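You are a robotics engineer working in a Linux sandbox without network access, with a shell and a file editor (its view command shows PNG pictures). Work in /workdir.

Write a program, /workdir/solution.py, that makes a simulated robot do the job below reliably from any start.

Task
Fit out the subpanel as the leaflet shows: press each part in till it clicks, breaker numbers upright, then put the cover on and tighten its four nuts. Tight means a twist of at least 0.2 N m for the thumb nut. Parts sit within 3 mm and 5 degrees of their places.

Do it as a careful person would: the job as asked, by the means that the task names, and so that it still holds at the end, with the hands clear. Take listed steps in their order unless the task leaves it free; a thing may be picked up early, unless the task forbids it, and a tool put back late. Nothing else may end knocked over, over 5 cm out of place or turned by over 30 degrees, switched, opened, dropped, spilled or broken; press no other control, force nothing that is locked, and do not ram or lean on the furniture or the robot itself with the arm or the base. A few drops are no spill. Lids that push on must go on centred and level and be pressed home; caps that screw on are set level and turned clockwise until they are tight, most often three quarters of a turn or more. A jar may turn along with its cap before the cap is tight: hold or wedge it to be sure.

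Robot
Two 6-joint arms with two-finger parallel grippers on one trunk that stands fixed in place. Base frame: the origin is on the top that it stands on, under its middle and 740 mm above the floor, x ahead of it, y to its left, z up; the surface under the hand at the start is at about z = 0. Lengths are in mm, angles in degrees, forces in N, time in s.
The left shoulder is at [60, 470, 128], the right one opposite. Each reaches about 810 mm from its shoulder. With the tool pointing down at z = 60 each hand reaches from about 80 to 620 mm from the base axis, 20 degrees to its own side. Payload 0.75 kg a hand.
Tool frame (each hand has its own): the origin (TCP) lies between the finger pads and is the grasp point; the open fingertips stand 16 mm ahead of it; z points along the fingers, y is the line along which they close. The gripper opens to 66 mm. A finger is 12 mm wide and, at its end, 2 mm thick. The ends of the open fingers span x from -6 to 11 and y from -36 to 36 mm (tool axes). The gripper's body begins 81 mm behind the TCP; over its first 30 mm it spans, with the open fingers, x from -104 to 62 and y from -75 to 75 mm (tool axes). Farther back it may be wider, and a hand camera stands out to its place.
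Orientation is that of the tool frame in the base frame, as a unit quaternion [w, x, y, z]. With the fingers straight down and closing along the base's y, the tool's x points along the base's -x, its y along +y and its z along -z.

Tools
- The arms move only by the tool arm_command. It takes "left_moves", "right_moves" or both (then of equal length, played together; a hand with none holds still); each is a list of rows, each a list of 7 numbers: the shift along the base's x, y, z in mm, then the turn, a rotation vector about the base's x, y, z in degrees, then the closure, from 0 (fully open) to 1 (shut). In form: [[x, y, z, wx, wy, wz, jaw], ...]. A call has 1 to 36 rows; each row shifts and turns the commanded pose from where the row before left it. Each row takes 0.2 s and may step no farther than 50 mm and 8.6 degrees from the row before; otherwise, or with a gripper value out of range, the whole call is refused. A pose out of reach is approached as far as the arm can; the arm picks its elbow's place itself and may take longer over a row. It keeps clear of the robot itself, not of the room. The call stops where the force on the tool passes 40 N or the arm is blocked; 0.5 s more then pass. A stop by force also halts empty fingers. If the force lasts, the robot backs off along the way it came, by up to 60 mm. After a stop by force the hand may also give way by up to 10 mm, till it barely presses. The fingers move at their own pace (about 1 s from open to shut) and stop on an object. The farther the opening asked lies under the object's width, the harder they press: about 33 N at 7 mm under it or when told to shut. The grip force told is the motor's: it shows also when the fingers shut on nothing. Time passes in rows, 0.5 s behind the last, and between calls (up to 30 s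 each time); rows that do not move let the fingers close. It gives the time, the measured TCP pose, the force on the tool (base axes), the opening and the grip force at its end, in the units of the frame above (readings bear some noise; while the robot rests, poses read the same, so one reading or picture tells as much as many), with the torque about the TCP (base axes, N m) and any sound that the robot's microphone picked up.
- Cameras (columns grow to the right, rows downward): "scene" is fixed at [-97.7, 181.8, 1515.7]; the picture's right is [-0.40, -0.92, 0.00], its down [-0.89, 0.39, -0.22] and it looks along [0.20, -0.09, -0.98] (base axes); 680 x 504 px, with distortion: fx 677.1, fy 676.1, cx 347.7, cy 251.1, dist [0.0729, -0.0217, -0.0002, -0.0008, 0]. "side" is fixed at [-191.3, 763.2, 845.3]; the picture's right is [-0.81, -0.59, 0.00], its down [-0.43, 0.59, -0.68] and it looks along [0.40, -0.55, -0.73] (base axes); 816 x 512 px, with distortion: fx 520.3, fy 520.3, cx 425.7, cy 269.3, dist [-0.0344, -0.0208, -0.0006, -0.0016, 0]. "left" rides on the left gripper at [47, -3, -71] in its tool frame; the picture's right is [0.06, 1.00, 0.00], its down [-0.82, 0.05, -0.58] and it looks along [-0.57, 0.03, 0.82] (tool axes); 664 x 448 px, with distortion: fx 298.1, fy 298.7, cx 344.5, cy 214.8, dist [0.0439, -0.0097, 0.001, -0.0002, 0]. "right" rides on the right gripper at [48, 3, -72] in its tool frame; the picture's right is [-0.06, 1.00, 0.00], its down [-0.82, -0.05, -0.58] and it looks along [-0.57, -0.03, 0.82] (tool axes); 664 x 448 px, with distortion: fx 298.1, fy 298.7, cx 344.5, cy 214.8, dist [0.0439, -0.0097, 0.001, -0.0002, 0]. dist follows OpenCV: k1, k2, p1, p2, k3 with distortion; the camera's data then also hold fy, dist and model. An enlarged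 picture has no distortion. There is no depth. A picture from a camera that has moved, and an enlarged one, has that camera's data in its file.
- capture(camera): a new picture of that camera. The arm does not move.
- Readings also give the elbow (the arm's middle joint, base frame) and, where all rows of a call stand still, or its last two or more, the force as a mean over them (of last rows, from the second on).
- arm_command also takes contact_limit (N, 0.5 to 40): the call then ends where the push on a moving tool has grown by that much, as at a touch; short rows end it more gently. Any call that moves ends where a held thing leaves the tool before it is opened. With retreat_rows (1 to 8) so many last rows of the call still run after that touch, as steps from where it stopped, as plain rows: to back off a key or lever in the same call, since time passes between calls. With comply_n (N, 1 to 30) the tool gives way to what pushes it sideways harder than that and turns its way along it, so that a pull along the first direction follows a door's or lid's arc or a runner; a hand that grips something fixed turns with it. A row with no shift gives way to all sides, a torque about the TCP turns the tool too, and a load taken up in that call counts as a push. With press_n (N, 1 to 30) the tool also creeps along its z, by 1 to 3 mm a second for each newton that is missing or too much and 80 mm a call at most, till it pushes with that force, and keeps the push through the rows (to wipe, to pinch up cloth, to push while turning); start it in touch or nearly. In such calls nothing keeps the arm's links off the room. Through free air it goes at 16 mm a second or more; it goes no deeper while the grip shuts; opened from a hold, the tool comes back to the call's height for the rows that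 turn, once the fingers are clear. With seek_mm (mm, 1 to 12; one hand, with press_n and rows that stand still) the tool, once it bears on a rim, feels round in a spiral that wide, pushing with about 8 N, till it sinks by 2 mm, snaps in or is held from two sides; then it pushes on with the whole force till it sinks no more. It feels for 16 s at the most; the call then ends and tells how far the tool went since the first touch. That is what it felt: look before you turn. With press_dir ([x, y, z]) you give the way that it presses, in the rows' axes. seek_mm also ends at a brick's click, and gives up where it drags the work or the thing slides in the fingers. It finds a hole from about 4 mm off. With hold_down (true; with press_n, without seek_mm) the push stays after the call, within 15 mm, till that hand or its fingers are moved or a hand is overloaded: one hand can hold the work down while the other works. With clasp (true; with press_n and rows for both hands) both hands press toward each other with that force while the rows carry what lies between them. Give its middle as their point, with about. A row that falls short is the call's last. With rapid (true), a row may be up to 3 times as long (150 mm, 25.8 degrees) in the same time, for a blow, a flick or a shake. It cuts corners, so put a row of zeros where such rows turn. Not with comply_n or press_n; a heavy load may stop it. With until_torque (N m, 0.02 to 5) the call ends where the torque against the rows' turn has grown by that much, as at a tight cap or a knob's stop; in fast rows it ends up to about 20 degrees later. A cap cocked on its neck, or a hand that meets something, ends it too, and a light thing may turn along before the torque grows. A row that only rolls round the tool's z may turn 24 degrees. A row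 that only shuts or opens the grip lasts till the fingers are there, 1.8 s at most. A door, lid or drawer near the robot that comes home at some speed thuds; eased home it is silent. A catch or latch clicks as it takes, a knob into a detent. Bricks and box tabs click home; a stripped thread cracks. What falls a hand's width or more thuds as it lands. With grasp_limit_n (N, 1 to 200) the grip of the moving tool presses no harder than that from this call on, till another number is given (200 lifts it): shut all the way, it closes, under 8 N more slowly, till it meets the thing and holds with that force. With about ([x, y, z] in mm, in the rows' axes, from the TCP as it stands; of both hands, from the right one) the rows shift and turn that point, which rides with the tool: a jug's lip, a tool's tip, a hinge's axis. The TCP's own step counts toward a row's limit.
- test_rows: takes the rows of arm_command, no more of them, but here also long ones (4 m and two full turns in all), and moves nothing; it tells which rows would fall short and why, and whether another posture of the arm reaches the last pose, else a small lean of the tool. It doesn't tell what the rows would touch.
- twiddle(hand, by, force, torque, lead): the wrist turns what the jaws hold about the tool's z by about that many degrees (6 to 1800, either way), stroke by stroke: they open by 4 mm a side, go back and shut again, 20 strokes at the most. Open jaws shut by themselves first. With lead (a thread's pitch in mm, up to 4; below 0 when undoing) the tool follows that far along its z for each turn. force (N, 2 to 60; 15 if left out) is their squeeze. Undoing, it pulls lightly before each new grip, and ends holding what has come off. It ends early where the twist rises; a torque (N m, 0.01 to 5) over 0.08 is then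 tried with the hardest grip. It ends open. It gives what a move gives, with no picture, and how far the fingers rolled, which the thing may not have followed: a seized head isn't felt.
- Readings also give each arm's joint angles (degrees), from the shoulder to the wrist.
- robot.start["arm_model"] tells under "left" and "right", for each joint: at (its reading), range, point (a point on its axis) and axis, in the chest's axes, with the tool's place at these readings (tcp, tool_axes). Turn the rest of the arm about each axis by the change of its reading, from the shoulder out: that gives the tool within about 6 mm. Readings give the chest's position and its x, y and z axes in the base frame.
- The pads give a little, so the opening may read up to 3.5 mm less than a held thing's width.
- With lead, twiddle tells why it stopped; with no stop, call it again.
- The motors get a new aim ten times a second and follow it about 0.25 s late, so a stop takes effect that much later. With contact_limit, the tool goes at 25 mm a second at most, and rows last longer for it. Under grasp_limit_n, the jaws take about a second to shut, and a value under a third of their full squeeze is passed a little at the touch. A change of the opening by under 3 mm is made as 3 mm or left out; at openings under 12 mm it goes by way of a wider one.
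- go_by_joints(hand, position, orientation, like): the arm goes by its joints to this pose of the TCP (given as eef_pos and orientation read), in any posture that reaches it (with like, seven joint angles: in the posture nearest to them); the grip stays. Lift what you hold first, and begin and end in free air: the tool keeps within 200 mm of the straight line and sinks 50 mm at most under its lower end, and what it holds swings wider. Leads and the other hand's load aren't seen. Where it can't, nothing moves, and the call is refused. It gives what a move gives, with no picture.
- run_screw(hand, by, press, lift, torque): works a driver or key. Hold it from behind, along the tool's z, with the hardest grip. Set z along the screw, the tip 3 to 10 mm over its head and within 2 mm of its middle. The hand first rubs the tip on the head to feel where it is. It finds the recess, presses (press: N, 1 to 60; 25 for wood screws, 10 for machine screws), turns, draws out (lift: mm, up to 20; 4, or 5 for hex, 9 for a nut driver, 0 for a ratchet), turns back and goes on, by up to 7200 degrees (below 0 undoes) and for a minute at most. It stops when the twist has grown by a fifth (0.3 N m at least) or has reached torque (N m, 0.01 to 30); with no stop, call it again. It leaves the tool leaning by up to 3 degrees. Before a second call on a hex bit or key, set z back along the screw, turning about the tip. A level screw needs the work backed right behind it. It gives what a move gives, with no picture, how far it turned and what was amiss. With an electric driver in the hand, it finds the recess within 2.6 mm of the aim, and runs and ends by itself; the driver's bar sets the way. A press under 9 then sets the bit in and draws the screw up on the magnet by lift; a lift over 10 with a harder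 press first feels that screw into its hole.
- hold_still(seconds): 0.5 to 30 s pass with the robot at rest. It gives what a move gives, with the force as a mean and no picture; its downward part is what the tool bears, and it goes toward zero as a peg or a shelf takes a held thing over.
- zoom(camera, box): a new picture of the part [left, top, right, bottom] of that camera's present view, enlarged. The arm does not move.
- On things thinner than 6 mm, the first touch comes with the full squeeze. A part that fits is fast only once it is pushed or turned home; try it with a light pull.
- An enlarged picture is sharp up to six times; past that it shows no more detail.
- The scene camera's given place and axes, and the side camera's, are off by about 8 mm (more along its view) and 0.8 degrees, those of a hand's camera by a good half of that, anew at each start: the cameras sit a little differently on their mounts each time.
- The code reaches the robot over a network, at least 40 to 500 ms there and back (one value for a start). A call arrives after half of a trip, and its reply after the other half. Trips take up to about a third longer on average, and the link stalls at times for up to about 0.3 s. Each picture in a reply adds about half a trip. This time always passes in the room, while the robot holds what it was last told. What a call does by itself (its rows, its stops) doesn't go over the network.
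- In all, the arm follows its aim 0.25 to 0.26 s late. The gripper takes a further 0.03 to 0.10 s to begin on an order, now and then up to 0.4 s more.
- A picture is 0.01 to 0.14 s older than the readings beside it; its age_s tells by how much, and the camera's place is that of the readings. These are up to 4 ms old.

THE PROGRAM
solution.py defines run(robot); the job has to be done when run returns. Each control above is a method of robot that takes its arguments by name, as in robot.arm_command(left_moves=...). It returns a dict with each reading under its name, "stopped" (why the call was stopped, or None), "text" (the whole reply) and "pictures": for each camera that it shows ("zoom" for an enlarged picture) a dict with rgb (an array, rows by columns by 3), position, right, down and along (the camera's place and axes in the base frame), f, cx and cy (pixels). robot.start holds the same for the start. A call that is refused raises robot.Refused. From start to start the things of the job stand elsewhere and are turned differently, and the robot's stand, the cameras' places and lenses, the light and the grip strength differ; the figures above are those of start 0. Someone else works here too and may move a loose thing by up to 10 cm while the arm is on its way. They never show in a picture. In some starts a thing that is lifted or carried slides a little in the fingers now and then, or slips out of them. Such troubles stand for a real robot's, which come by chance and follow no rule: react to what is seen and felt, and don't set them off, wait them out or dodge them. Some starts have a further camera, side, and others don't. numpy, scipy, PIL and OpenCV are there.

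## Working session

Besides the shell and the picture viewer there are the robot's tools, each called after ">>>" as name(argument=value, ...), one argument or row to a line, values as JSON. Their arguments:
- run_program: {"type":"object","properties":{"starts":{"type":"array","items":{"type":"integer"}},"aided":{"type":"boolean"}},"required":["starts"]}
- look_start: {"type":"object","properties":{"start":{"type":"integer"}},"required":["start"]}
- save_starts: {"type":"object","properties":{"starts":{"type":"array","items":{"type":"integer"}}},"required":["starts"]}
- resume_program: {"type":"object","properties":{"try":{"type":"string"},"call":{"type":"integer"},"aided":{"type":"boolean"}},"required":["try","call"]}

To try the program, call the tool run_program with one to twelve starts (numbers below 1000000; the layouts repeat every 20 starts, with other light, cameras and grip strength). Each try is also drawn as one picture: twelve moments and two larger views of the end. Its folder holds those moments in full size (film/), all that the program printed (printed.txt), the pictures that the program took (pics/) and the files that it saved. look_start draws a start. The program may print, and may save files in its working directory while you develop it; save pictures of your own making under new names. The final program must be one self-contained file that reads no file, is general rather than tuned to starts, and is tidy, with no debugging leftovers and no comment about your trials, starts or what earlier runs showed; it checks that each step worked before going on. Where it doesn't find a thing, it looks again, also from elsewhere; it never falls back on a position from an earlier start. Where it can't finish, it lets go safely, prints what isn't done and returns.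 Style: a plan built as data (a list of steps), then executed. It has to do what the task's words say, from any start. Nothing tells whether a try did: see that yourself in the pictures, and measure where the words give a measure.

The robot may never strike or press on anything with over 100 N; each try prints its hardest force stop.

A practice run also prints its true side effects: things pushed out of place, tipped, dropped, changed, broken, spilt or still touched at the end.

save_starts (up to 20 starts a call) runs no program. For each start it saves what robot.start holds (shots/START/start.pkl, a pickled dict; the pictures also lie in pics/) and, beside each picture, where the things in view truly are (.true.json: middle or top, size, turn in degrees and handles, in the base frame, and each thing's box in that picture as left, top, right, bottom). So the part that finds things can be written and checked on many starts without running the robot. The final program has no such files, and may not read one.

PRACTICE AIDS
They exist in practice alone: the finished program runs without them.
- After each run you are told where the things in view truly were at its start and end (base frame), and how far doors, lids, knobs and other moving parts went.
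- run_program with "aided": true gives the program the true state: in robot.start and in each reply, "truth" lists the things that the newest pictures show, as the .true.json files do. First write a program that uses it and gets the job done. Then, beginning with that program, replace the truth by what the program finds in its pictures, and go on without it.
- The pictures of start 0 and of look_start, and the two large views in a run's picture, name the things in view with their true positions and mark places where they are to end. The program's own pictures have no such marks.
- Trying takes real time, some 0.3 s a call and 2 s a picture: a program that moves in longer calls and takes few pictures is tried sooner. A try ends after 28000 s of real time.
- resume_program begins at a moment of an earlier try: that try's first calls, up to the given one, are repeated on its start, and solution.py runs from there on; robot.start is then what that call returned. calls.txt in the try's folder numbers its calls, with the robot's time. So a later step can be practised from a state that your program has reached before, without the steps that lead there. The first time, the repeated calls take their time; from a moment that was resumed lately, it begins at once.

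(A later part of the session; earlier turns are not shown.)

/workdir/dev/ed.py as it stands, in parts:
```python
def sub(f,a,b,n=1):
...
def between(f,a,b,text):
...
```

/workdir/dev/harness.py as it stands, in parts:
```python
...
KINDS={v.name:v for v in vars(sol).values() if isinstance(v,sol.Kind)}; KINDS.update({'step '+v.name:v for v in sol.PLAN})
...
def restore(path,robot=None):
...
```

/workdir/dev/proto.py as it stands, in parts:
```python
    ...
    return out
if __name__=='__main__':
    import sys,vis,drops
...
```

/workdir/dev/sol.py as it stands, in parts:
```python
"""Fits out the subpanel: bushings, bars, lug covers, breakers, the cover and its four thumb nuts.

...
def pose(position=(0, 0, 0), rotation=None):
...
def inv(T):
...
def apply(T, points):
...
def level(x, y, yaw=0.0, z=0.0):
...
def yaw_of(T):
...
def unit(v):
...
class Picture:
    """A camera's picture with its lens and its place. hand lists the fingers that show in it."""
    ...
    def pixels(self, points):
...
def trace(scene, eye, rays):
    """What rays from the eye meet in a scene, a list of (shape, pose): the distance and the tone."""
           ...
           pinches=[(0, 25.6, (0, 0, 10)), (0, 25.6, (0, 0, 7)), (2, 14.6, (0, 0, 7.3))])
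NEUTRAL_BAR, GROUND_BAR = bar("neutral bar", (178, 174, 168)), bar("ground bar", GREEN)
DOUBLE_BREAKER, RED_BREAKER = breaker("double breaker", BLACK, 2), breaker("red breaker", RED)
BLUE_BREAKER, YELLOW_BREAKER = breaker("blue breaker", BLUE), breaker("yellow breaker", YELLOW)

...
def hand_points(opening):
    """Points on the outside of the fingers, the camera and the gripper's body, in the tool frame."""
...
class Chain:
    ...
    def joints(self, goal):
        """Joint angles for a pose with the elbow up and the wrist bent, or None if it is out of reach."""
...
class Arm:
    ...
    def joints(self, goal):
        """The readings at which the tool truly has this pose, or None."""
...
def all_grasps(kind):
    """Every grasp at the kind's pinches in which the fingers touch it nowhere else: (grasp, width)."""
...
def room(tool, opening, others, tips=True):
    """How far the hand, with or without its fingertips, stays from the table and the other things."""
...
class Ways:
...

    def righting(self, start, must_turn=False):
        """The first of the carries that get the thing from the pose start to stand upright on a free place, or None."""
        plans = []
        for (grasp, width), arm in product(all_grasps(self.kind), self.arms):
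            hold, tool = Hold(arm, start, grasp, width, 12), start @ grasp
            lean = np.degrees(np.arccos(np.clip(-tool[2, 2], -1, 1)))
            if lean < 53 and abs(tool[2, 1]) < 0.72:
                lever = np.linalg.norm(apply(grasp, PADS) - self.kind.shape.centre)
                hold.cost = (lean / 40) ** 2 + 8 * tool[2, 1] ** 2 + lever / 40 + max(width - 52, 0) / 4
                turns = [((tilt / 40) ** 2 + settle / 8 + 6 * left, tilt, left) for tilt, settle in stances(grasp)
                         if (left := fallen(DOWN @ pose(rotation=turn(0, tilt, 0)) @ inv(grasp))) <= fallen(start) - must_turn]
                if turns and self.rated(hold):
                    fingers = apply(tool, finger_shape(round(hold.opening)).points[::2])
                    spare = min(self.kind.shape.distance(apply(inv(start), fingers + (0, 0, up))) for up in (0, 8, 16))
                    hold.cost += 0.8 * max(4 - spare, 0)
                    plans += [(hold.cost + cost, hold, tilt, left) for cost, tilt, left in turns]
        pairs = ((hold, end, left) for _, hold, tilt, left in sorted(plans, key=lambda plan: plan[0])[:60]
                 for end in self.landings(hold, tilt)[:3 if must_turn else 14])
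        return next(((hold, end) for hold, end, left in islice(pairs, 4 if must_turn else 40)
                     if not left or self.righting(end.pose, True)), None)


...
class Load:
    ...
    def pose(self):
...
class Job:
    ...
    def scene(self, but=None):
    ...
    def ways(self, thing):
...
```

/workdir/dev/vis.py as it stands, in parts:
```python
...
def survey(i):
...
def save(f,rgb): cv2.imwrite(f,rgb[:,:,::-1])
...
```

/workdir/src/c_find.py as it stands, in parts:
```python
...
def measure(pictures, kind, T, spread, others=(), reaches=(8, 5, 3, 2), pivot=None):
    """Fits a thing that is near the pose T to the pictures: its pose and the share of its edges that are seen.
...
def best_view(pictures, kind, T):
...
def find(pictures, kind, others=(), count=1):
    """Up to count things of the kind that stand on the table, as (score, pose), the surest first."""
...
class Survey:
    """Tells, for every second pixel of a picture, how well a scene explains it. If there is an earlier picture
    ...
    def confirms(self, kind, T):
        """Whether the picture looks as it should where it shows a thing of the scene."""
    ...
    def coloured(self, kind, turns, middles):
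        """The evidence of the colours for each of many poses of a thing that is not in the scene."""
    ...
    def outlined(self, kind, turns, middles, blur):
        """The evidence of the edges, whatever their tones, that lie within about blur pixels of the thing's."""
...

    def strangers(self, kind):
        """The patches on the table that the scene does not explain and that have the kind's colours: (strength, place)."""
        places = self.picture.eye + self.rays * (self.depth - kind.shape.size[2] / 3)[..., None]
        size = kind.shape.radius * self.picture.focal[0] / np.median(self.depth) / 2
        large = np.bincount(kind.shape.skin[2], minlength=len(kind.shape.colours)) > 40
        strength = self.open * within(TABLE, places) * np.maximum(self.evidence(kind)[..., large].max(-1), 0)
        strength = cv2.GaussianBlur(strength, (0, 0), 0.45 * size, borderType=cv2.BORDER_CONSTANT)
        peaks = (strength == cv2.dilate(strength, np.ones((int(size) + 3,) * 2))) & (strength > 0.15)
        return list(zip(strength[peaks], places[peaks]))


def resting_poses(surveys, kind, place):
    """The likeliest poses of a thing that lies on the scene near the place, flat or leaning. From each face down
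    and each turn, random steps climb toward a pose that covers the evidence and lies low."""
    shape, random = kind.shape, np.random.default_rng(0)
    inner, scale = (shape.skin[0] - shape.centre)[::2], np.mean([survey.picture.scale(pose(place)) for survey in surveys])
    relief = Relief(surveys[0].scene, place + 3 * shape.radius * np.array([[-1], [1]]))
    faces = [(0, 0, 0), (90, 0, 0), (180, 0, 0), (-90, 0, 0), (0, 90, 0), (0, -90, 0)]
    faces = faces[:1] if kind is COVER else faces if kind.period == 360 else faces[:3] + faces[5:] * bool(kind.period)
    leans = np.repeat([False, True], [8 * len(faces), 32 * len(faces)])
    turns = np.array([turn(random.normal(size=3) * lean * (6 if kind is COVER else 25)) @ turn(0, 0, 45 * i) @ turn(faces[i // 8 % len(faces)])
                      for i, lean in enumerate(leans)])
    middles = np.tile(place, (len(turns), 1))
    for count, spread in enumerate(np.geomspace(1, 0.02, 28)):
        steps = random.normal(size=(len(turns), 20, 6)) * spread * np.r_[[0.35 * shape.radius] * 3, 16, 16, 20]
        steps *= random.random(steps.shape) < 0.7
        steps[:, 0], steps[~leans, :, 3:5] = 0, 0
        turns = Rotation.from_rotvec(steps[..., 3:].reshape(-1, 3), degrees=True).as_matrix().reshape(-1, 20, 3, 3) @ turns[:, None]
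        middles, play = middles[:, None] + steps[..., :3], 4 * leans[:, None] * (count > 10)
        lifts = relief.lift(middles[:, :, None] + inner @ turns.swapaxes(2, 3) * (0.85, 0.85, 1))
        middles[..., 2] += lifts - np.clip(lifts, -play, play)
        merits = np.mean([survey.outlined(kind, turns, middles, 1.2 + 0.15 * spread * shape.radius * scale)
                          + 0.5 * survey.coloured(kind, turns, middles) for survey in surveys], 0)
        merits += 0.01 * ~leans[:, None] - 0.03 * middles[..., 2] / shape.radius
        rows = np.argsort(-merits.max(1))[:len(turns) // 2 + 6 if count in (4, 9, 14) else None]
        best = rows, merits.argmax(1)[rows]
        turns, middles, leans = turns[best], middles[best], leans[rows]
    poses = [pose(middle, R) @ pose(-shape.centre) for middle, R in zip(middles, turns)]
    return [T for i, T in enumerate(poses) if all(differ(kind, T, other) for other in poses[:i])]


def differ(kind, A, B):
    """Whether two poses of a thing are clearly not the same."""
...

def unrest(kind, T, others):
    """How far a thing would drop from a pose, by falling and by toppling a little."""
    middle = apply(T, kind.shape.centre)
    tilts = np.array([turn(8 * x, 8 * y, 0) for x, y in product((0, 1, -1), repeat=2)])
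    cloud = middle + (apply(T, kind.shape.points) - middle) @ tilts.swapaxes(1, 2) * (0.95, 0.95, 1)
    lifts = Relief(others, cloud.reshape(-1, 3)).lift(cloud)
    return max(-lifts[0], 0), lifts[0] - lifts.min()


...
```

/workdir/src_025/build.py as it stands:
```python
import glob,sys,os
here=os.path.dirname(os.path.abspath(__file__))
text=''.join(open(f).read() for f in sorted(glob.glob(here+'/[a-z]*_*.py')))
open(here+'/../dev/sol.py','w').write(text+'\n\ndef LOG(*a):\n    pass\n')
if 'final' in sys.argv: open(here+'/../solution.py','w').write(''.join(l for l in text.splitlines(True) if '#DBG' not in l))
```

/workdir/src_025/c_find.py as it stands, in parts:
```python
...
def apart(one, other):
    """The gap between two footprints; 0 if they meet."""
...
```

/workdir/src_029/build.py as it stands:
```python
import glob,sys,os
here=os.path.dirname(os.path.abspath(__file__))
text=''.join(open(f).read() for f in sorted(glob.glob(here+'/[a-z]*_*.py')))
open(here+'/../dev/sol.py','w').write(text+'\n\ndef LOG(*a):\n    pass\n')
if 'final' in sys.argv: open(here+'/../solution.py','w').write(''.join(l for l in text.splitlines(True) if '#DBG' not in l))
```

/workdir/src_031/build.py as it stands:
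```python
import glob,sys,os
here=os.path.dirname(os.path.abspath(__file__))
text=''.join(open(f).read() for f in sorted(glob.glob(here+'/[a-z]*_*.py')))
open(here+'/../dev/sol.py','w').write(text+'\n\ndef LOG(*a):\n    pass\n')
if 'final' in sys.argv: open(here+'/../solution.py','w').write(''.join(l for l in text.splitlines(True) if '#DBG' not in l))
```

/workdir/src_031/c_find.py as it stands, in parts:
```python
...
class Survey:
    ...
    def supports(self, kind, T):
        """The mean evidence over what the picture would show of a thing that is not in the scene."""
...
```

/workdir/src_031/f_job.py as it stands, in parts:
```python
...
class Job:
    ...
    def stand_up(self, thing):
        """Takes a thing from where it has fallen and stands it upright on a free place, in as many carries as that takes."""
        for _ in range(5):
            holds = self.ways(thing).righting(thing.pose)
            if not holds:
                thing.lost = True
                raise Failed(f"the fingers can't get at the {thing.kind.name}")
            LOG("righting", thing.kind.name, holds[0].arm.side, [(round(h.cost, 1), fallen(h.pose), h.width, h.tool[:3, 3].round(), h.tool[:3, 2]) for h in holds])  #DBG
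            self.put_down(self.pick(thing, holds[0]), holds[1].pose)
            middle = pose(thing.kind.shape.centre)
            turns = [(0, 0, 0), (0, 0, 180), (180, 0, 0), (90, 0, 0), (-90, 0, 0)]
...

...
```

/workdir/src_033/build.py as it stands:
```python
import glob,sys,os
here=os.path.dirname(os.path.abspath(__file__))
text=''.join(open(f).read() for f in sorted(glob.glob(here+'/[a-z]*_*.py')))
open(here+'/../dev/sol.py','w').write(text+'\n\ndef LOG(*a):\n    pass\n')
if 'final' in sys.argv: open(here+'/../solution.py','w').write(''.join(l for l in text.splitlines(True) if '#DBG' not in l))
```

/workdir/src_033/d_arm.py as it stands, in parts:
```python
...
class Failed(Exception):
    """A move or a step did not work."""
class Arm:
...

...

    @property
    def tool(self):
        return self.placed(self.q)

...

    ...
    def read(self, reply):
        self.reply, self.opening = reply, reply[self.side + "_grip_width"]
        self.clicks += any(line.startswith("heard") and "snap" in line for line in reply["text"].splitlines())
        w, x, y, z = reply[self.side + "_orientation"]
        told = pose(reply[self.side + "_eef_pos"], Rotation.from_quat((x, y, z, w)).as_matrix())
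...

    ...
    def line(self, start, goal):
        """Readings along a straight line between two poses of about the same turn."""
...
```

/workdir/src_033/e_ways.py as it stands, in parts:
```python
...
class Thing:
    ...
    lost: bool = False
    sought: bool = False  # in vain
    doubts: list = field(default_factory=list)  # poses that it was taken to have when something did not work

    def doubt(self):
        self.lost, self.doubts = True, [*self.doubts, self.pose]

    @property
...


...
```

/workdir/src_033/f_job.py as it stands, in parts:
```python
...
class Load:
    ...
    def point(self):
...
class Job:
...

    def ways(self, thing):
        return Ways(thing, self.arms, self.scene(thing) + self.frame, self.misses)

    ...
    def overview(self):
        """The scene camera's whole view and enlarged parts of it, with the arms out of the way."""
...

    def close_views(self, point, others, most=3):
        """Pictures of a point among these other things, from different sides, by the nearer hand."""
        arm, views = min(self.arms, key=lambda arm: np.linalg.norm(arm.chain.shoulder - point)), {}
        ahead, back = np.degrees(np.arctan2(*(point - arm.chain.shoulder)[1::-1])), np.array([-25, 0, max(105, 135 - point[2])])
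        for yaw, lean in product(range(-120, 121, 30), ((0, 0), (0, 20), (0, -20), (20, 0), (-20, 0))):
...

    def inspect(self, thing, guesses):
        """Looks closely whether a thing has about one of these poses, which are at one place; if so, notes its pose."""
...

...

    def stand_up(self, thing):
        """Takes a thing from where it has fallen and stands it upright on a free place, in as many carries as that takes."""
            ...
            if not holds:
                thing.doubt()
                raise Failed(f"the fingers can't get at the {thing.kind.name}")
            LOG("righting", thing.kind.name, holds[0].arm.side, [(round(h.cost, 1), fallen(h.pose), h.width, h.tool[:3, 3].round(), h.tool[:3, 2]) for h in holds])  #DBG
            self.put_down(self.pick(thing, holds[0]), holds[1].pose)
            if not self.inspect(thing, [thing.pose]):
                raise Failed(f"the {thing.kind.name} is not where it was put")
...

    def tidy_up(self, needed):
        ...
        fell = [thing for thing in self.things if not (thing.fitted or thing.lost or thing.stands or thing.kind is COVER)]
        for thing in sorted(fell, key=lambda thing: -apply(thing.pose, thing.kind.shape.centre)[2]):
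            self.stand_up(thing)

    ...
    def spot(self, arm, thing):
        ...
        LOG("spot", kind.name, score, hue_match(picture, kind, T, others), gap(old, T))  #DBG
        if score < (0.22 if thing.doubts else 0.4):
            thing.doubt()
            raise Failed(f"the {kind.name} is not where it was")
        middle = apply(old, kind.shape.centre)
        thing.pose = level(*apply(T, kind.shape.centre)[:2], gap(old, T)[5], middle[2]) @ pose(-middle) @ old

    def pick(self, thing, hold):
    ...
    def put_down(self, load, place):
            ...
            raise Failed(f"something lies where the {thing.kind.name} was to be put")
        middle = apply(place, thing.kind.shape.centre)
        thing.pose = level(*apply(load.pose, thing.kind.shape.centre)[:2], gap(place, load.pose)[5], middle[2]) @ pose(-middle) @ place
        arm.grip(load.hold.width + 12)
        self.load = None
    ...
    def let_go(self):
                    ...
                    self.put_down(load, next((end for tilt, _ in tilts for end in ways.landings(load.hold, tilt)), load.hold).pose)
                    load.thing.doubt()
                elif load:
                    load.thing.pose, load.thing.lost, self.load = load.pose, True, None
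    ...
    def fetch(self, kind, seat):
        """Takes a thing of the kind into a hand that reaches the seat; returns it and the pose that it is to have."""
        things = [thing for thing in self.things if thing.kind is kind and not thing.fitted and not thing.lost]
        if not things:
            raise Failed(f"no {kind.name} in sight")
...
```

```bash
cd /workdir && cat > dev/t_stuck.py <<'E'
"""why can't the fingers get at it"""
from harness import *
from sol import *
import sys,sol,vis
sol.LOG=lambda *a:0
CASES=[(0,273,'ground bar'),(14,88,'bushing'),(14,262,'neutral bar'),(14,467,'lug cover'),(14,760,'lug cover'),(3,94,'bushing'),(3,350,'ground bar'),(3,789,'double breaker'),(6,463,'lug cover'),(17,1051,'blue breaker')]
def load(s,n,name):
    job,_=restore(f'/workdir/runs/033_start{s}/ck_{n}.pkl'); thing=[t for t in job.things if t.kind.name==name and t.lost and t.doubts and not t.fitted][0]; thing.lost=False
    return job,thing
def top(job,thing,extra=(),half=130):
    c=apply(thing.pose,thing.kind.shape.centre); g=np.mgrid[half:-half:320j,half:-half:320j].reshape(2,-1).T+c[:2]
    eye=np.r_[c[:2],3000.]; d,t=trace(job.scene()+job.frame+list(extra),eye,unit(np.c_[g,0*g[:,0]]-eye))
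    mix=np.array([[0.2,0.2,0.2],[0.7,-0.7,0],[0.4,0.4,-0.8]]); rgb=np.exp(t@np.linalg.inv(mix).T)-14
    h=np.where(np.isfinite(d),3000-d,0); im=(rgb*(0.75+np.clip(h,0,80)/160)[:,None]).clip(0,255).reshape(320,320,3).astype(np.uint8); cv2.circle(im,(160,160),4,(255,0,255),-1); return im
if __name__=='__main__':
    ims=[]
    for s,n,name in CASES:
        job,thing=load(s,n,name); ways=job.ways(thing); cnt=np.zeros(4,int); best=-99
        for (grasp,width),arm in product(all_grasps(thing.kind),job.arms):
            tool=thing.pose@grasp
            if -tool[2,2]>np.cos(np.radians(53)) and abs(tool[2,1])<.72:
                cnt[0]+=1; r=room(tool,width+12,ways.others); q=arm.joints(tool); cnt[1]+=r>1.5; cnt[2]+=q is not None
                if q is not None: best=max(best,r); cnt[3]+=r>1.5
        print(s,n,name,apply(thing.pose,thing.kind.shape.centre).round(),'stands',thing.stands,'grasps/room/reach/both',cnt,'best room',round(best,1),'righting',bool(ways.righting(thing.pose)),flush=True)
        im=top(job,thing); cv2.putText(im,f'{s} {n} {name}',(3,14),0,.5,(255,255,255),1); ims.append(im)
    vis.save('/tmp/stuck.png',np.vstack([np.hstack(ims[:5]),np.hstack(ims[5:])]))
E
python src/build.py; cd dev && python t_stuck.py
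```

```text
0 273 ground bar [ 321. -218.   13.] stands True grasps/room/reach/both [224   0 101   0] best room -0.7 righting False
14 88 bushing [265. -73.  14.] stands False grasps/room/reach/both [296   0 182   0] best room -0.7 righting False
14 262 neutral bar [377. 183.  27.] stands False grasps/room/reach/both [164   0  83   0] best room 0.9 righting False
14 467 lug cover [128.  -6.  12.] stands False grasps/room/reach/both [272   4 204   1] best room 3.3 righting False
14 760 lug cover [387.  59.  26.] stands False grasps/room/reach/both [276   0 129   0] best room -0.5 righting False
3 94 bushing [382. -85.  16.] stands False grasps/room/reach/both [304   0 138   0] best room -1.9 righting False
3 350 ground bar [350. -89.   9.] stands False grasps/room/reach/both [172   0  89   0] best room -1.6 righting False
3 789 double breaker [ 30. -76.  38.] stands False grasps/room/reach/both [264  12 236   1] best room 17.6 righting False
6 463 lug cover [484.  75.  12.] stands False grasps/room/reach/both [276  18  76   1] best room 1.6 righting False
17 1051 blue breaker [188. 185.  41.] stands False grasps/room/reach/both [220   0 134   0] best room -0.6 righting False
```

View /tmp/stuck.png

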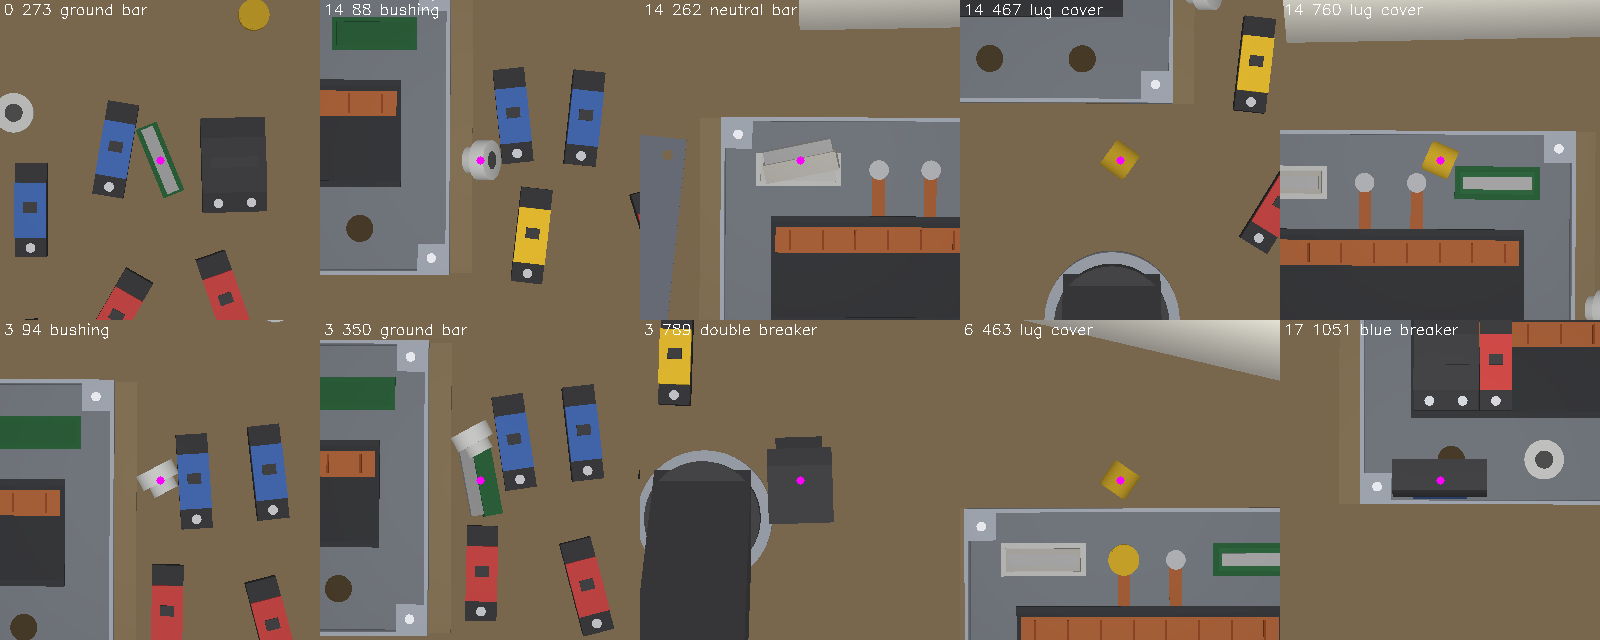

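```bash
cd /workdir && cat > /tmp/g.py <<'E'
import sys; sys.path.insert(0,'/workdir/dev')
from harness import *
from sol import *
import vis
S=pickle.load(open('/workdir/shots/0/start.pkl','rb'))
ims=[]
for cam in ('scene','side'):
  p=Picture(S['pictures'][cam])
  for side in ('left','right'):
    w,x,y,z=S[side+'_orientation']; T=pose(S[side+'_eef_pos'],Rotation.from_quat((x,y,z,w)).as_matrix())
    c=p.pixels(apply(T,(0,0,-90))).astype(int); k=4; r=100
    im=cv2.resize(cv2.copyMakeBorder(p.rgb,r,r,r,r,0)[c[1]:c[1]+2*r,c[0]:c[0]+2*r],None,fx=k,fy=k,interpolation=cv2.INTER_CUBIC)
    for u in (p.pixels(apply(T,hand_points(66)))-c+r+.5)*k: cv2.circle(im,tuple(u.astype(int)),2,(255,0,0),-1)
    ims.append(im)
vis.save('/tmp/g.png',np.vstack([np.hstack(ims[:2]),np.hstack(ims[2:])]))
E
python /tmp/g.py; ls feats3 | wc -l
```

```text
150
```

View /tmp/g.png

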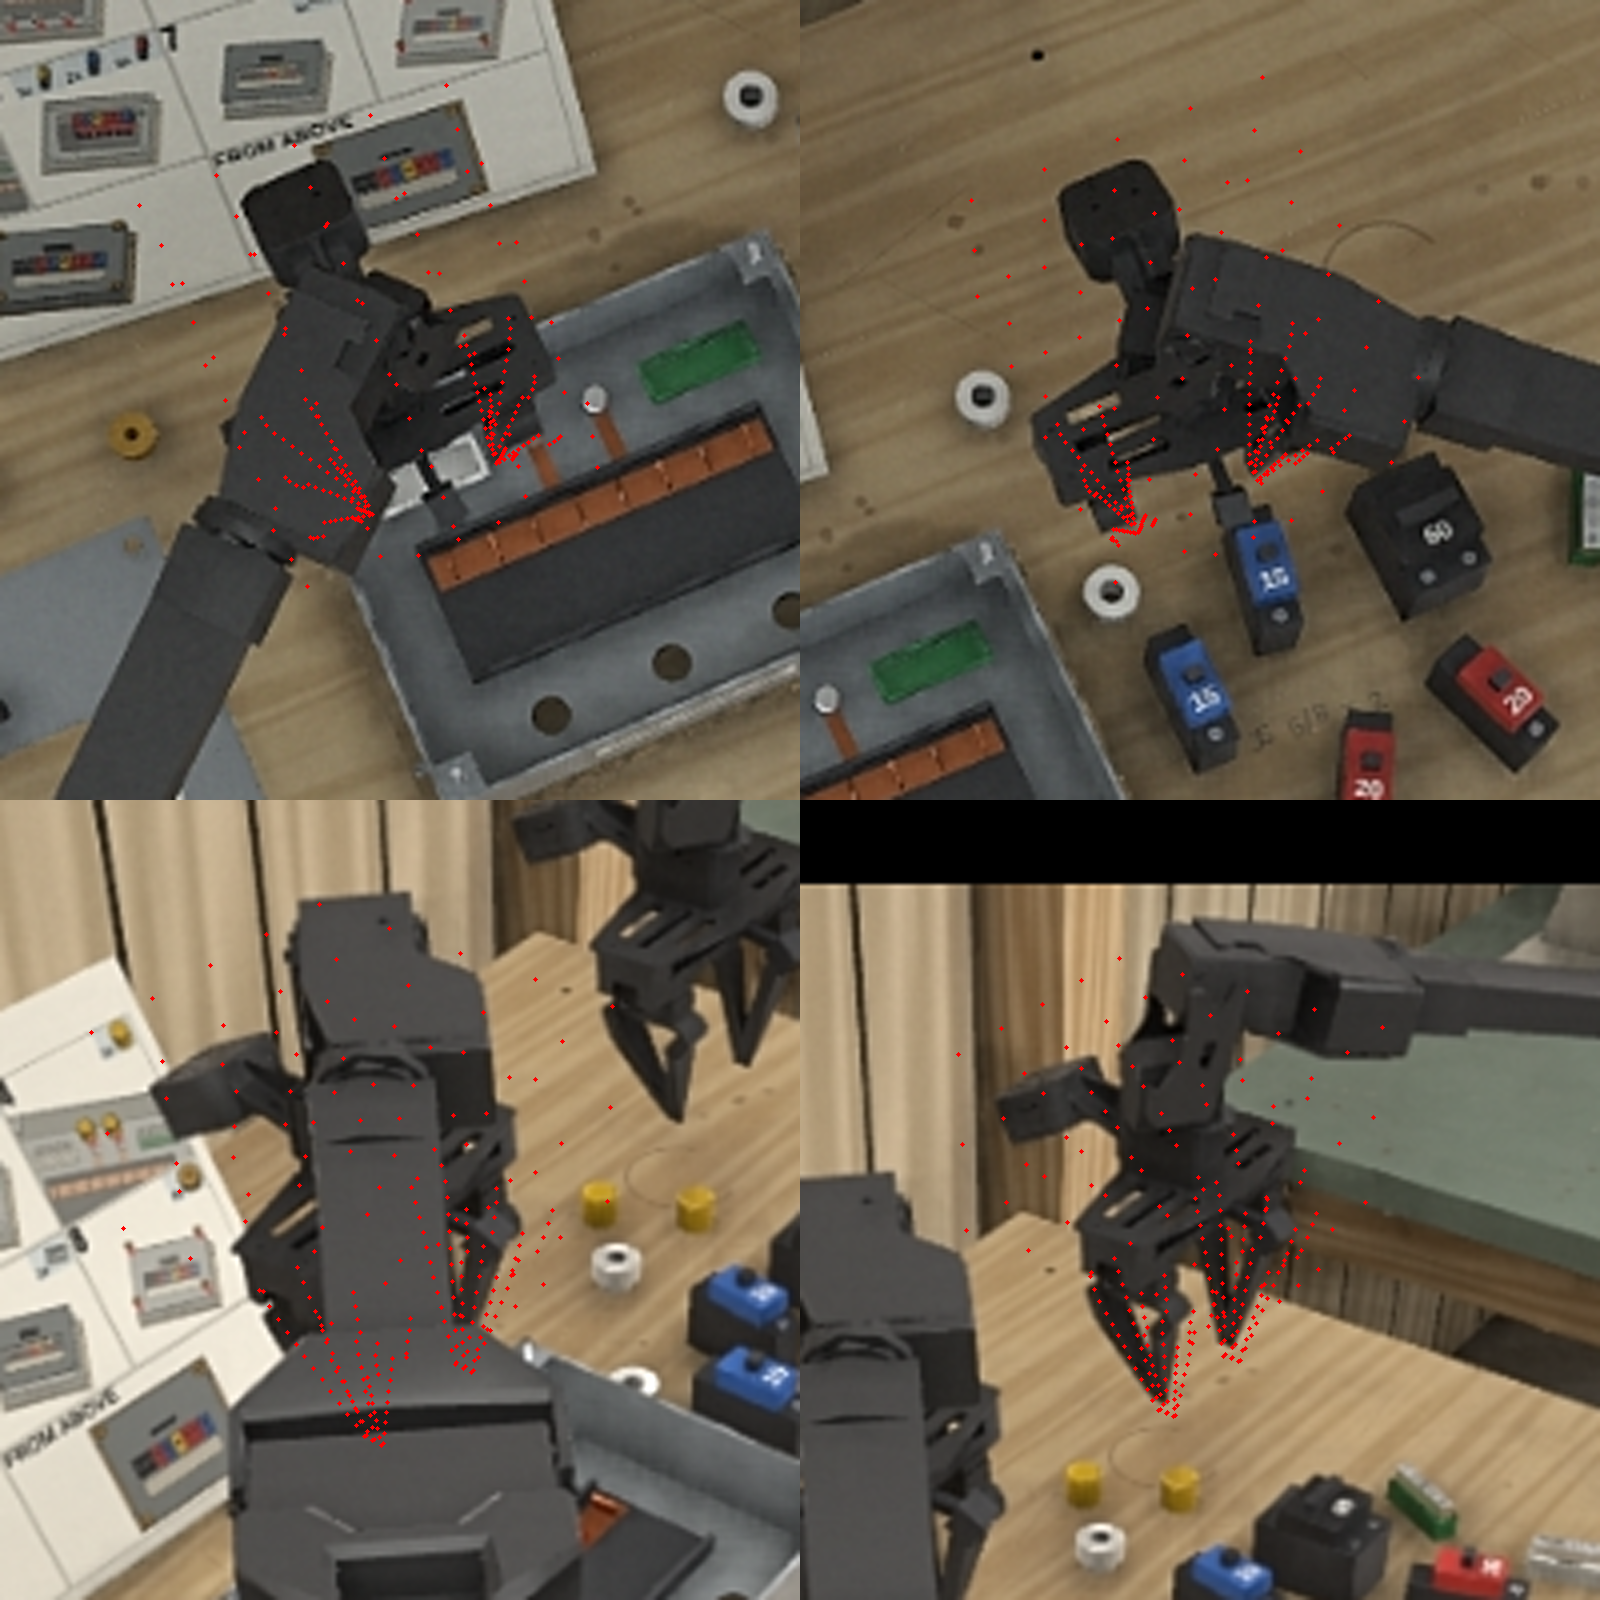

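```bash
cd /workdir && sleep 200; ls feats3 | wc -l; ps aux | grep -c "t_feat"; cat > dev/t_merit.py <<'E'
from harness import *
from sol import *
import glob,sys
D=[pickle.load(open(f,'rb')) for f in sorted(glob.glob('/workdir/feats3/*.pkl'))]
def good(name,T,truth):
    k=KINDS[name]; c=apply(T,k.shape.centre); tilt=np.degrees(np.arccos(.99999*T[2,2]))
    return np.linalg.norm(c-truth[0])<9+3*(k.shape.radius>30) and abs(tilt-truth[2])<16
POS=[];NEG=[];UNK=[]
for f,name,F,truth in D:
    k=KINDS[name]; X=np.array([x[1:8] for x in F])
    if not F: print('empty',f); continue
    d=truth and np.linalg.norm(apply(F[0][0],k.shape.centre)-truth[0])
    if '027_start14' in f or truth and d>60: NEG.append((f,name,X,d))
    elif truth: POS.append((f,name,X,np.array([good(name,x[0],truth) for x in F]),F,truth))
    else: UNK.append((f,name,X))
if __name__=='__main__':
  print(len(POS),len(NEG),len(UNK),'pos without a good candidate',[(p[0][5:],p[1]) for p in POS if not p[3].any()])
  def wrong(w): return [p for p in POS if p[3].any() and not p[3][(p[2]@w).argmax()]]
  # outline, colour, edges, hue, gain, fall, topple
  for w in [(1,.5,0,0,0,0,0),(1,0,0,0,0,0,0),(1,.2,0,0,0,0,0),(1,.5,.1,0,0,0,0),(1,.5,.2,0,0,0,0),(1,.3,.2,0,0,0,0),(1,.3,.3,0,0,0,0),(1,.3,.2,0,1,0,0),(1,.3,.2,0,2,0,0),(1,.3,.1,0,2,0,0),(1,.3,0,0,2,0,0),(1,.3,0,0,4,0,0),(1,.3,.2,0,2,-.003,-.005),(1,.3,.2,0,0,-.003,-.005),(1,.3,.2,.1,0,0,0),(1,.3,.2,0,0,-.003,0),(1,.3,.2,0,0,0,-.01)]:
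    W=wrong(np.array(w)); print(w,len(W),[p[0][9:].replace('start','').replace('/insp','').replace('.pkl','') for p in W])
  w=np.array((1,.3,.2,0,0,0,0))
  print('NEG'); 
  for f,name,X,d in NEG: print(f[5:],name,d and round(d),X[(X@w).argmax()].round(3))
E
cd dev; python t_merit.py 2>&1 | cut -c1-260
```

```text
178
1
122 23 33 pos without a good candidate [('033_start12/insp_377.pkl', 'lug cover'), ('033_start12/insp_412.pkl', 'lug cover'), ('033_start12/insp_434.pkl', 'lug cover'), ('033_start12/insp_525.pkl', 'lug cover'), ('033_start12/insp_780.pkl', 'lug cover')]
(1, 0.5, 0, 0, 0, 0, 0) 0 []
(1, 0, 0, 0, 0, 0, 0) 0 []
(1, 0.2, 0, 0, 0, 0, 0) 0 []
(1, 0.5, 0.1, 0, 0, 0, 0) 0 []
(1, 0.5, 0.2, 0, 0, 0, 0) 0 []
(1, 0.3, 0.2, 0, 0, 0, 0) 0 []
(1, 0.3, 0.3, 0, 0, 0, 0) 0 []
(1, 0.3, 0.2, 0, 1, 0, 0) 0 []
(1, 0.3, 0.2, 0, 2, 0, 0) 0 []
(1, 0.3, 0.1, 0, 2, 0, 0) 0 []
(1, 0.3, 0, 0, 2, 0, 0) 0 []
(1, 0.3, 0, 0, 4, 0, 0) 0 []
(1, 0.3, 0.2, 0, 2, -0.003, -0.005) 0 []
(1, 0.3, 0.2, 0, 0, -0.003, -0.005) 0 []
(1, 0.3, 0.2, 0.1, 0, 0, 0) 0 []
(1, 0.3, 0.2, 0, 0, -0.003, 0) 0 []
(1, 0.3, 0.2, 0, 0, 0, -0.01) 0 []
NEG
027_start14/insp_1106.pkl bushing None [ 0.03 -0.01  0.38  0.97  0.    0.    1.15]
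027_start14/insp_287.pkl bushing None [-0.02  0.01  0.02  0.91  0.    0.    0.65]
027_start14/insp_407.pkl bushing None [ 0.06 -0.02  0.33  0.95 -0.    0.    0.36]
027_start14/insp_854.pkl bushing None [ 0.04 -0.01  0.35  0.96  0.    0.    0.29]
027_start14/insp_983.pkl bushing None [-0.04  0.01  0.16  0.93 -0.    0.    0.  ]
033_start12/insp_1453.pkl double breaker 1010 [ 0.01 -0.    0.2   0.21  0.    0.    2.34]
033_start12/insp_1738.pkl red breaker 479 [ 0.03 -0.01  0.18  0.63  0.01  0.    4.01]
033_start12/insp_1943.pkl bushing 235 [ 0.03 -0.17  0.01  0.37  0.    0.89  0.7 ]
033_start12/insp_2145.pkl bushing 690 [-0.04 -0.01  0.22  0.69  0.    0.    0.65]
033_start12/insp_2346.pkl bushing 274 [ 0.05 -0.19  0.04  0.28  0.    0.    0.01]
033_start12/insp_2533.pkl bushing 235 [ 0.02 -0.18  0.01  0.36  0.    0.    0.7 ]
033_start12/insp_2758.pkl bushing 376 [-0.01 -0.2   0.2   0.27  0.01  0.    1.51]
033_start12/insp_925.pkl double breaker 624 [-0.   -0.    0.06  0.04  0.    0.    0.  ]
033_start17/insp_1303.pkl blue breaker 689 [ 0.02 -0.02  0.3   0.51  0.01 -0.    0.  ]
033_start17/insp_901.pkl blue breaker 186 [ 0.   -0.04  0.34  0.86 -0.    0.    0.91]
033_start1/insp_1280.pkl double breaker 184 [ 0.   -0.01  0.15  0.06  0.   -0.    0.  ]
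033_start1/insp_1881.pkl yellow breaker 395 [ 0.   -0.01  0.07  0.05  0.    0.    6.19]
033_start1/insp_2163.pkl yellow breaker 390 [ 0.   -0.    0.01  0.13  0.    0.    6.19]
033_start1/insp_2411.pkl yellow breaker 202 [-0.01 -0.07  0.21  0.72 -0.01  0.   38.39]
033_start1/insp_2667.pkl yellow breaker 121 [ 0.02 -0.    0.23  0.65  0.01  0.    0.96]
033_start1/insp_952.pkl double breaker 367 [ 0.02 -0.19  0.31  0.42  0.    0.    1.84]
033_start3/insp_779.pkl yellow breaker 760 [0.   0.   0.27 0.   0.   0.   5.15]
033_start9/insp_377.pkl ground bar 1080 [0.   0.   0.   0.   0.   0.   5.85]
```

```bash
cd /workdir/dev && cat > /tmp/m.py <<'E'
import sys; sys.path.insert(0,'/workdir/dev')
from t_merit import *
w=np.array((1,.3,.2,0,0,0,0))
for p in POS:
    if not p[3].any():
        k=KINDS[p[1]]; print(p[0][5:],np.round(p[5][0]),p[5][1:])
        for i in np.argsort(-p[2]@w)[:3]: print('   ',apply(p[4][i][0],k.shape.centre).round(),p[4][i][0][:3,2],p[2][i].round(3))
B=np.array([p[2][(p[2]@w).argmax()] for p in POS]+[p[2][(p[2]@w).argmax()] for p in UNK]); N=[p[:2] for p in POS+UNK]
for j,name in ((0,'outline'),(4,'gain'),(2,'edges')):
    print(name)
    for i in np.argsort(B[:,j])[:7]: print('   ',N[i][0][5:],N[i][1],np.array2string(B[i],precision=3))
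print('upright breakers: yaw error under weights')
for w in [(1,.5,0,0,0,0,0),(1,.3,.1,0,0,0,0),(1,.3,.2,0,0,0,0),(1,.3,.2,0,1,0,0)]:
    e=[((yaw_of(p[4][(p[2]@w).argmax()][0])-90-p[5][1]+180)%360-180,p[0][9:]) for p in POS if 'breaker' in p[1] and p[5][2]<8]
    print(w,len(e),[(round(a),b) for a,b in e if abs(a)>6])
E
python /tmp/m.py | cut -c1-220
```

```text
033_start12/insp_377.pkl [ 452. -404.   12.] (-31.0, 90)
    [ 463. -399.   10.] [0.49 0.87 0.04] [0.1  0.31 0.63 0.92 0.13 0.   0.4 ]
    [ 463. -400.   10.] [-0.49 -0.87 -0.07] [0.07 0.31 0.7  0.94 0.13 0.   0.67]
033_start12/insp_412.pkl [ 376. -434.   12.] (-26.0, 89)
    [ 387. -432.   11.] [0.44 0.9  0.01] [0.12 0.31 0.57 0.93 0.13 0.   0.  ]
    [ 387. -432.   12.] [-0.41 -0.91  0.  ] [0.1  0.28 0.69 0.91 0.13 0.   0.  ]
    [ 387. -431.    9.] [ 0.9  -0.43 -0.07] [0.06 0.31 0.59 0.93 0.12 0.   0.69]
033_start12/insp_434.pkl [ 441. -407.   12.] (-173.0, 180)
    [ 452. -403.   10.] [ 0.01 -0.01 -1.  ] [0.21 0.21 0.75 0.79 0.15 0.   0.  ]
033_start12/insp_525.pkl [ 441. -408.   12.] (142.0, 0)
    [ 452. -404.   12.] [0. 0. 1.] [0.15 0.23 0.74 0.88 0.12 0.   0.  ]
033_start12/insp_780.pkl [ 441. -406.   12.] (-74.0, 0)
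    [ 451. -403.   12.] [0. 0. 1.] [0.15 0.21 0.77 0.82 0.12 0.   0.  ]
outline
    033_start3/insp_655.pkl lug cover [0.057 0.442 0.71  0.89  0.123 0.    0.274]
    033_start14/insp_85.pkl bushing [0.083 0.007 0.736 0.776 0.03  0.    0.97 ]
    030_start43/insp_356.pkl thumb nut [ 0.085  0.122  0.562  0.954  0.042  0.    47.012]
    033_start3/insp_541.pkl lug cover [0.085 0.32  0.538 0.945 0.135 0.    0.066]
    033_start12/insp_1510.pkl red breaker [0.087 0.029 0.352 0.909 0.013 0.    2.186]
    033_start12/insp_919.pkl double breaker [0.09  0.005 0.219 0.923 0.014 0.    0.   ]
    033_start3/insp_347.pkl ground bar [0.092 0.162 0.474 0.852 0.025 0.    6.221]
gain
    033_start17/insp_895.pkl blue breaker [ 0.122 -0.016  0.39   0.933  0.012  0.     0.   ]
    033_start1/insp_1796.pkl yellow breaker [ 0.123 -0.005  0.331  0.959  0.012  0.     0.   ]
    033_start12/insp_1510.pkl red breaker [0.087 0.029 0.352 0.909 0.013 0.    2.186]
    033_start12/insp_919.pkl double breaker [0.09  0.005 0.219 0.923 0.014 0.    0.   ]
    033_start9/insp_987.pkl blue breaker [0.131 0.023 0.642 0.902 0.014 0.    1.116]
    033_start12/insp_850.pkl double breaker [0.096 0.009 0.166 0.913 0.015 0.    0.   ]
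    033_start1/insp_613.pkl double breaker [0.105 0.006 0.489 0.918 0.016 0.    0.   ]
edges
    033_start12/insp_850.pkl double breaker [0.096 0.009 0.166 0.913 0.015 0.    0.   ]
    033_start12/insp_919.pkl double breaker [0.09  0.005 0.219 0.923 0.014 0.    0.   ]
    033_start1/insp_1796.pkl yellow breaker [ 0.123 -0.005  0.331  0.959  0.012  0.     0.   ]
    033_start17/insp_1516.pkl yellow breaker [0.095 0.045 0.346 0.552 0.047 1.772 2.482]
    033_start12/insp_1510.pkl red breaker [0.087 0.029 0.352 0.909 0.013 0.    2.186]
    033_start3/insp_1109.pkl yellow breaker [0.135 0.027 0.383 0.897 0.033 0.    0.   ]
    033_start17/insp_895.pkl blue breaker [ 0.122 -0.016  0.39   0.933  0.012  0.     0.   ]
upright breakers: yaw error under weights
(1, 0.5, 0, 0, 0, 0, 0) 21 []
(1, 0.3, 0.1, 0, 0, 0, 0) 21 []
(1, 0.3, 0.2, 0, 0, 0, 0) 21 []
(1, 0.3, 0.2, 0, 1, 0, 0) 21 []
```

```bash
cd /workdir && cat > /tmp/l.py <<'E'
import re,glob,numpy as np,collections
D=collections.defaultdict(list)
for f in glob.glob('runs/033_start*/log.txt'):
    lead=None
    for l in open(f):
        if m:=re.match(r'#\d+ lead (.*) ([\d.]+) \[(.*)\]',l): lead=(m[1],np.array(m[3].split(),float))
        elif m:=re.match(r'#(\d+) GRADE (.*) (True|False) at \[(.*)\] tilt.*truth \(([\d.]+)',l):
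            if lead and m[3]=='True' and float(m[5])<14: D[m[2].split()[-1]].append((np.array(m[4].split(),float)-lead[1],f[9:-8]+'/'+m[1]))
            lead=None
for k,v in D.items():
    a=np.array([x[0] for x in v]); d=np.linalg.norm(a[:,:2],axis=1); print(k,len(a),np.sort(d).round(),'dz',np.sort(a[:,2]).round()[[0,-1]],[v[i][1] for i in np.argsort(-d)[:3]])
E
python /tmp/l.py
```

```text
bushing 20 [ 1.  2.  3.  3.  3.  4.  4.  4.  4.  4.  5.  7.  8.  8.  8.  8.  8.  8.
 10. 12.] dz [-4.  9.] ['start1/118', 'start0/85', 'start3/141']
bar 27 [ 0.  1.  1.  1.  1.  1.  2.  2.  2.  2.  2.  2.  2.  3.  3.  3.  3.  4.
  4.  4.  4.  4.  4.  4.  8. 11. 12.] dz [-0.  6.] ['start9/389', 'start1/171', 'start9/207']
cover 26 [1. 1. 1. 1. 1. 1. 2. 2. 2. 2. 2. 2. 2. 2. 2. 3. 3. 3. 3. 5. 6. 6. 6. 7.
 7. 7.] dz [0. 6.] ['start6/460', 'start6/485', 'start6/426']
breaker 38 [  2.   3.   3.   3.   3.   3.   3.   3.   3.   4.   4.   5.   5.   5.
   5.   6.   7.   8.   8.   8.   8.   9.   9.   9.  10.  10.  10.  10.
  10.  14.  14.  14.  15.  22.  65.  79. 167. 169.] dz [-11.  25.] ['start12/888', 'start12/954', 'start17/1516']
```

```bash
cd /workdir && cat dev/ed.py && cat > /tmp/e1.py <<'E'
import sys; sys.path.insert(0,'/workdir/dev')
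from ed import *
s=open('/workdir/src/c_find.py').read()
s=s[:s.index('def unrest(')]+'''def matches(pictures, kind, place, others):
    """The poses near the place in which close pictures show a thing of the kind, each with its evidence."""
    surveys, twins = [Survey(picture, others) for picture in pictures], [T for shape, T in others if shape is kind.shape]
    for T in resting_poses(surveys, kind, place)[:8]:
        evidence = np.mean([survey.supports(kind, T[:3, :3], apply(T, kind.shape.centre), 1.5) for survey in surveys])
        FEATURES.append((T, evidence))  #DBG
        if evidence > 0.065 and all(differ(kind, T, twin) for twin in twins):
            yield evidence, T


def identify(pictures, kind, place, others):
    """How a thing lies that is near the place, or None if it is not there. The tones tell its ends apart."""
    def merit(match):
        fits = (measure([picture], kind, match[1], (1, 1, 0.5, 0.1, 0.1, 0.3), others, (6, 4, 3, 2)) for picture in pictures)
        return match[0] + 0.15 * np.mean([score for _, score in fits])

    return max(matches(pictures, kind, place, others), key=merit, default=(0, None))[1]


FEATURES = []  #DBG
'''
open('/workdir/src/c_find.py','w').write(s)
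sub('c_find.py','''    def strangers(self, kind):''','''    def supports(self, kind, turns, middles, blur):
        return self.outlined(kind, turns, middles, blur) + 0.5 * self.coloured(kind, turns, middles)

    def strangers(self, kind):''')
sub('c_find.py','''        merits = np.mean([survey.outlined(kind, turns, middles, 1.2 + 0.15 * spread * shape.radius * scale)
                          + 0.5 * survey.coloured(kind, turns, middles) for survey in surveys], 0)
''','''        merits = np.mean([survey.supports(kind, turns, middles, 1.2 + 0.15 * spread * shape.radius * scale) for survey in surveys], 0)
''')
sub('e_ways.py','''    sought: bool = False  # in vain
    doubts: list = field(default_factory=list)  # poses that it was taken to have when something did not work

    def doubt(self):
        self.lost, self.doubts = True, [*self.doubts, self.pose]
''','''    searches: int = 0  # that were in vain

    @property
    def middle(self):
        return apply(self.pose, self.kind.shape.centre)
''')
between('f_job.py','    def inspect(self','    def stand_up(self','''    def inspect(self, thing, place):
        """Looks closely whether a thing lies near the place; if so, notes its pose."""
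        kind, others = thing.kind, self.scene(thing) + self.frame
        pictures = self.close_views(place, others, kind.shape.radius)
        T = identify(pictures, kind, place, others) if pictures else None
        thing.lost = T is None
        if not thing.lost:
            thing.pose = T
            thing.pose = level(*apply(T, (0, 0, kind.grip))[:2], yaw_of(T)) if thing.stands else T
            LOG("found", thing.middle, T[:3, 2], T[:3, 0], thing.stands)  #DBG
        return not thing.lost

    def leads(self, thing, pictures):
        """The places where a lost thing may be, the likeliest first."""
        def strange(surveys, most):
            patches = sorted((patch for survey in surveys for patch in survey.strangers(kind)), key=lambda patch: -patch[0])
            fresh = (place for _, place in patches if all(np.linalg.norm(place - other) > kind.shape.radius for other in tried))
            for place in islice(fresh, most):
                tried.append(place)
                LOG("lead", kind.name, place)  #DBG
                yield place

        kind, scene, tried = thing.kind, self.scene() + self.frame, []
        yield from strange([Survey(picture, scene, earlier, self.first_scene)
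                            for picture, earlier in zip(pictures[1:], self.first_pictures[1:])], 3)
        yield thing.middle
        yield from (apply(T, kind.shape.centre) for score, T in find(pictures, kind, self.scene(), 2) if score > 0.1)
        spots = np.mgrid[90:600:160, -560:600:160, 80:81].reshape(3, -1).T
        for spot in sorted(spots, key=lambda spot: np.linalg.norm(spot - thing.middle)):
            yield from strange([Survey(picture, scene) for picture in self.close_views(spot, scene, most=2)], 1)

    def look_again(self, needed):
        """Checks that the loose things are where they were, and searches for those that are not."""
        pictures = self.overview()
        surveys = {picture: Survey(picture, self.scene() + self.frame, earlier, self.first_scene)
                   for picture, earlier in zip(pictures, self.first_pictures)}
        for thing in self.things:
            if not thing.fitted and not thing.lost:
                thing.lost = not surveys[best_view(pictures, thing.kind, thing.pose)].confirms(thing.kind, thing.pose)
        LOG("lost", [thing.kind.name for thing in self.wanted(needed)])  #DBG
        for thing in sorted(self.wanted(needed), key=lambda thing: -thing.kind.shape.radius):
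            found = any(self.inspect(thing, place) for place in self.leads(thing, pictures))
            thing.searches = 0 if found else thing.searches + 1

    def wanted(self, needed):
        """The lost things that are worth a search: each once, and twice more if no other of the needed kind is left."""
        more = 0 if self.loose(needed) else 2
        return [thing for thing in self.things if thing.lost and thing.searches <= more * (thing.kind is needed)]

''')
sub('f_job.py','''    def ways(self, thing):''','''    def loose(self, *kinds):
        return [thing for thing in self.things if thing.kind in kinds and not thing.fitted and not thing.lost]

    def ways(self, thing):''')
sub('f_job.py','''        things = [thing for thing in self.things if thing.kind is kind and not thing.fitted and not thing.lost]
        if not things:''','''        things = self.loose(kind)
        if not things:''')
sub('f_job.py','''def close_views(self, point, others, most=3):''','''def close_views(self, point, others, radius=0, most=3):''')
sub('f_job.py','''max(105, 135 - point[2])])''','''max(105, 135 - point[2], radius)])''')
sub('f_job.py','''            if not self.inspect(thing, [thing.pose]):''','''            if not self.inspect(thing, thing.middle):''')
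sub('f_job.py','''        if score < (0.22 if thing.doubts else 0.4):
            thing.doubt()
            raise Failed(f"the {kind.name} is not where it was")
        middle = apply(old, kind.shape.centre)
        thing.pose = level(*apply(T, kind.shape.centre)[:2], gap(old, T)[5], middle[2]) @ pose(-middle) @ old
''','''        if score < 0.4:
            T = next((T for _, T in matches([picture], kind, thing.middle, others + self.frame) if not differ(kind, T, old)), None)
        if T is None:
            thing.lost = True
            raise Failed(f"the {kind.name} is not where it was")
        thing.take_place(T)
''')
sub('f_job.py','''            thing.doubt()
            raise Failed(f"the fingers missed''','''            thing.lost = True
            raise Failed(f"the fingers missed''')
sub('f_job.py','''                    load.thing.doubt()
''','''                    load.thing.lost = True
''')
sub('f_job.py','''                thing.doubt()
''','''                thing.lost = True
''')
sub('f_job.py','''        middle = apply(place, thing.kind.shape.centre)
        thing.pose = level(*apply(load.pose, thing.kind.shape.centre)[:2], gap(place, load.pose)[5], middle[2]) @ pose(-middle) @ place
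''','''        thing.pose = place
        thing.take_place(load.pose)
''')
sub('e_ways.py','''    @property
    def stands(self):''','''    def take_place(self, T):
        """Moves level, as it lies, to the place and turn of that pose."""
        twins = [T @ level(0, 0, spin) for spin in np.arange(0, 360, self.kind.period or 2)]
        yaw = min((gap(self.pose, twin)[3:] for twin in twins), key=np.linalg.norm)[2]
        self.pose = level(*apply(T, self.kind.shape.centre)[:2], yaw, self.middle[2]) @ pose(-self.middle) @ self.pose

    @property
    def stands(self):''')
sub('f_job.py','''key=lambda thing: -apply(thing.pose, thing.kind.shape.centre)[2]):''','''key=lambda thing: -thing.middle[2]):''')
sub('d_arm.py','''        self.clicks += any(line.startswith("heard") and "snap" in line for line in reply["text"].splitlines())
''','''        heard = " ".join(line for line in reply["text"].splitlines() if line.startswith("heard"))
        self.clicks += ("snap" in heard) - ("pop" in heard)
''')
E
python /tmp/e1.py; grep -h "heard" runs/03[1-3]_start*/log.txt | grep -o "heard[^']*" | sed 's/[0-9.]\+/N/g' | sort | uniq -c | sort -rn | head -20
```

```text
def sub(f,a,b,n=1):
    f='/workdir/src/'+f
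    s=open(f).read(); assert s.count(a)>=1,(f,a); assert n!=1 or s.count(a)==1,(f,a,s.count(a)); open(f,'w').write(s.replace(a,b))
def between(f,a,b,text):
    f='/workdir/src/'+f
    s=open(f).read(); i=s.index(a); j=s.index(b,i+1) if b else len(s); open(f,'w').write(s[:i]+text+s[j:])
    175 heard: snap
      8 heard: thud
      6 heard: pop
      1 heard: snap, pop
      1 heard: pop, pop
```

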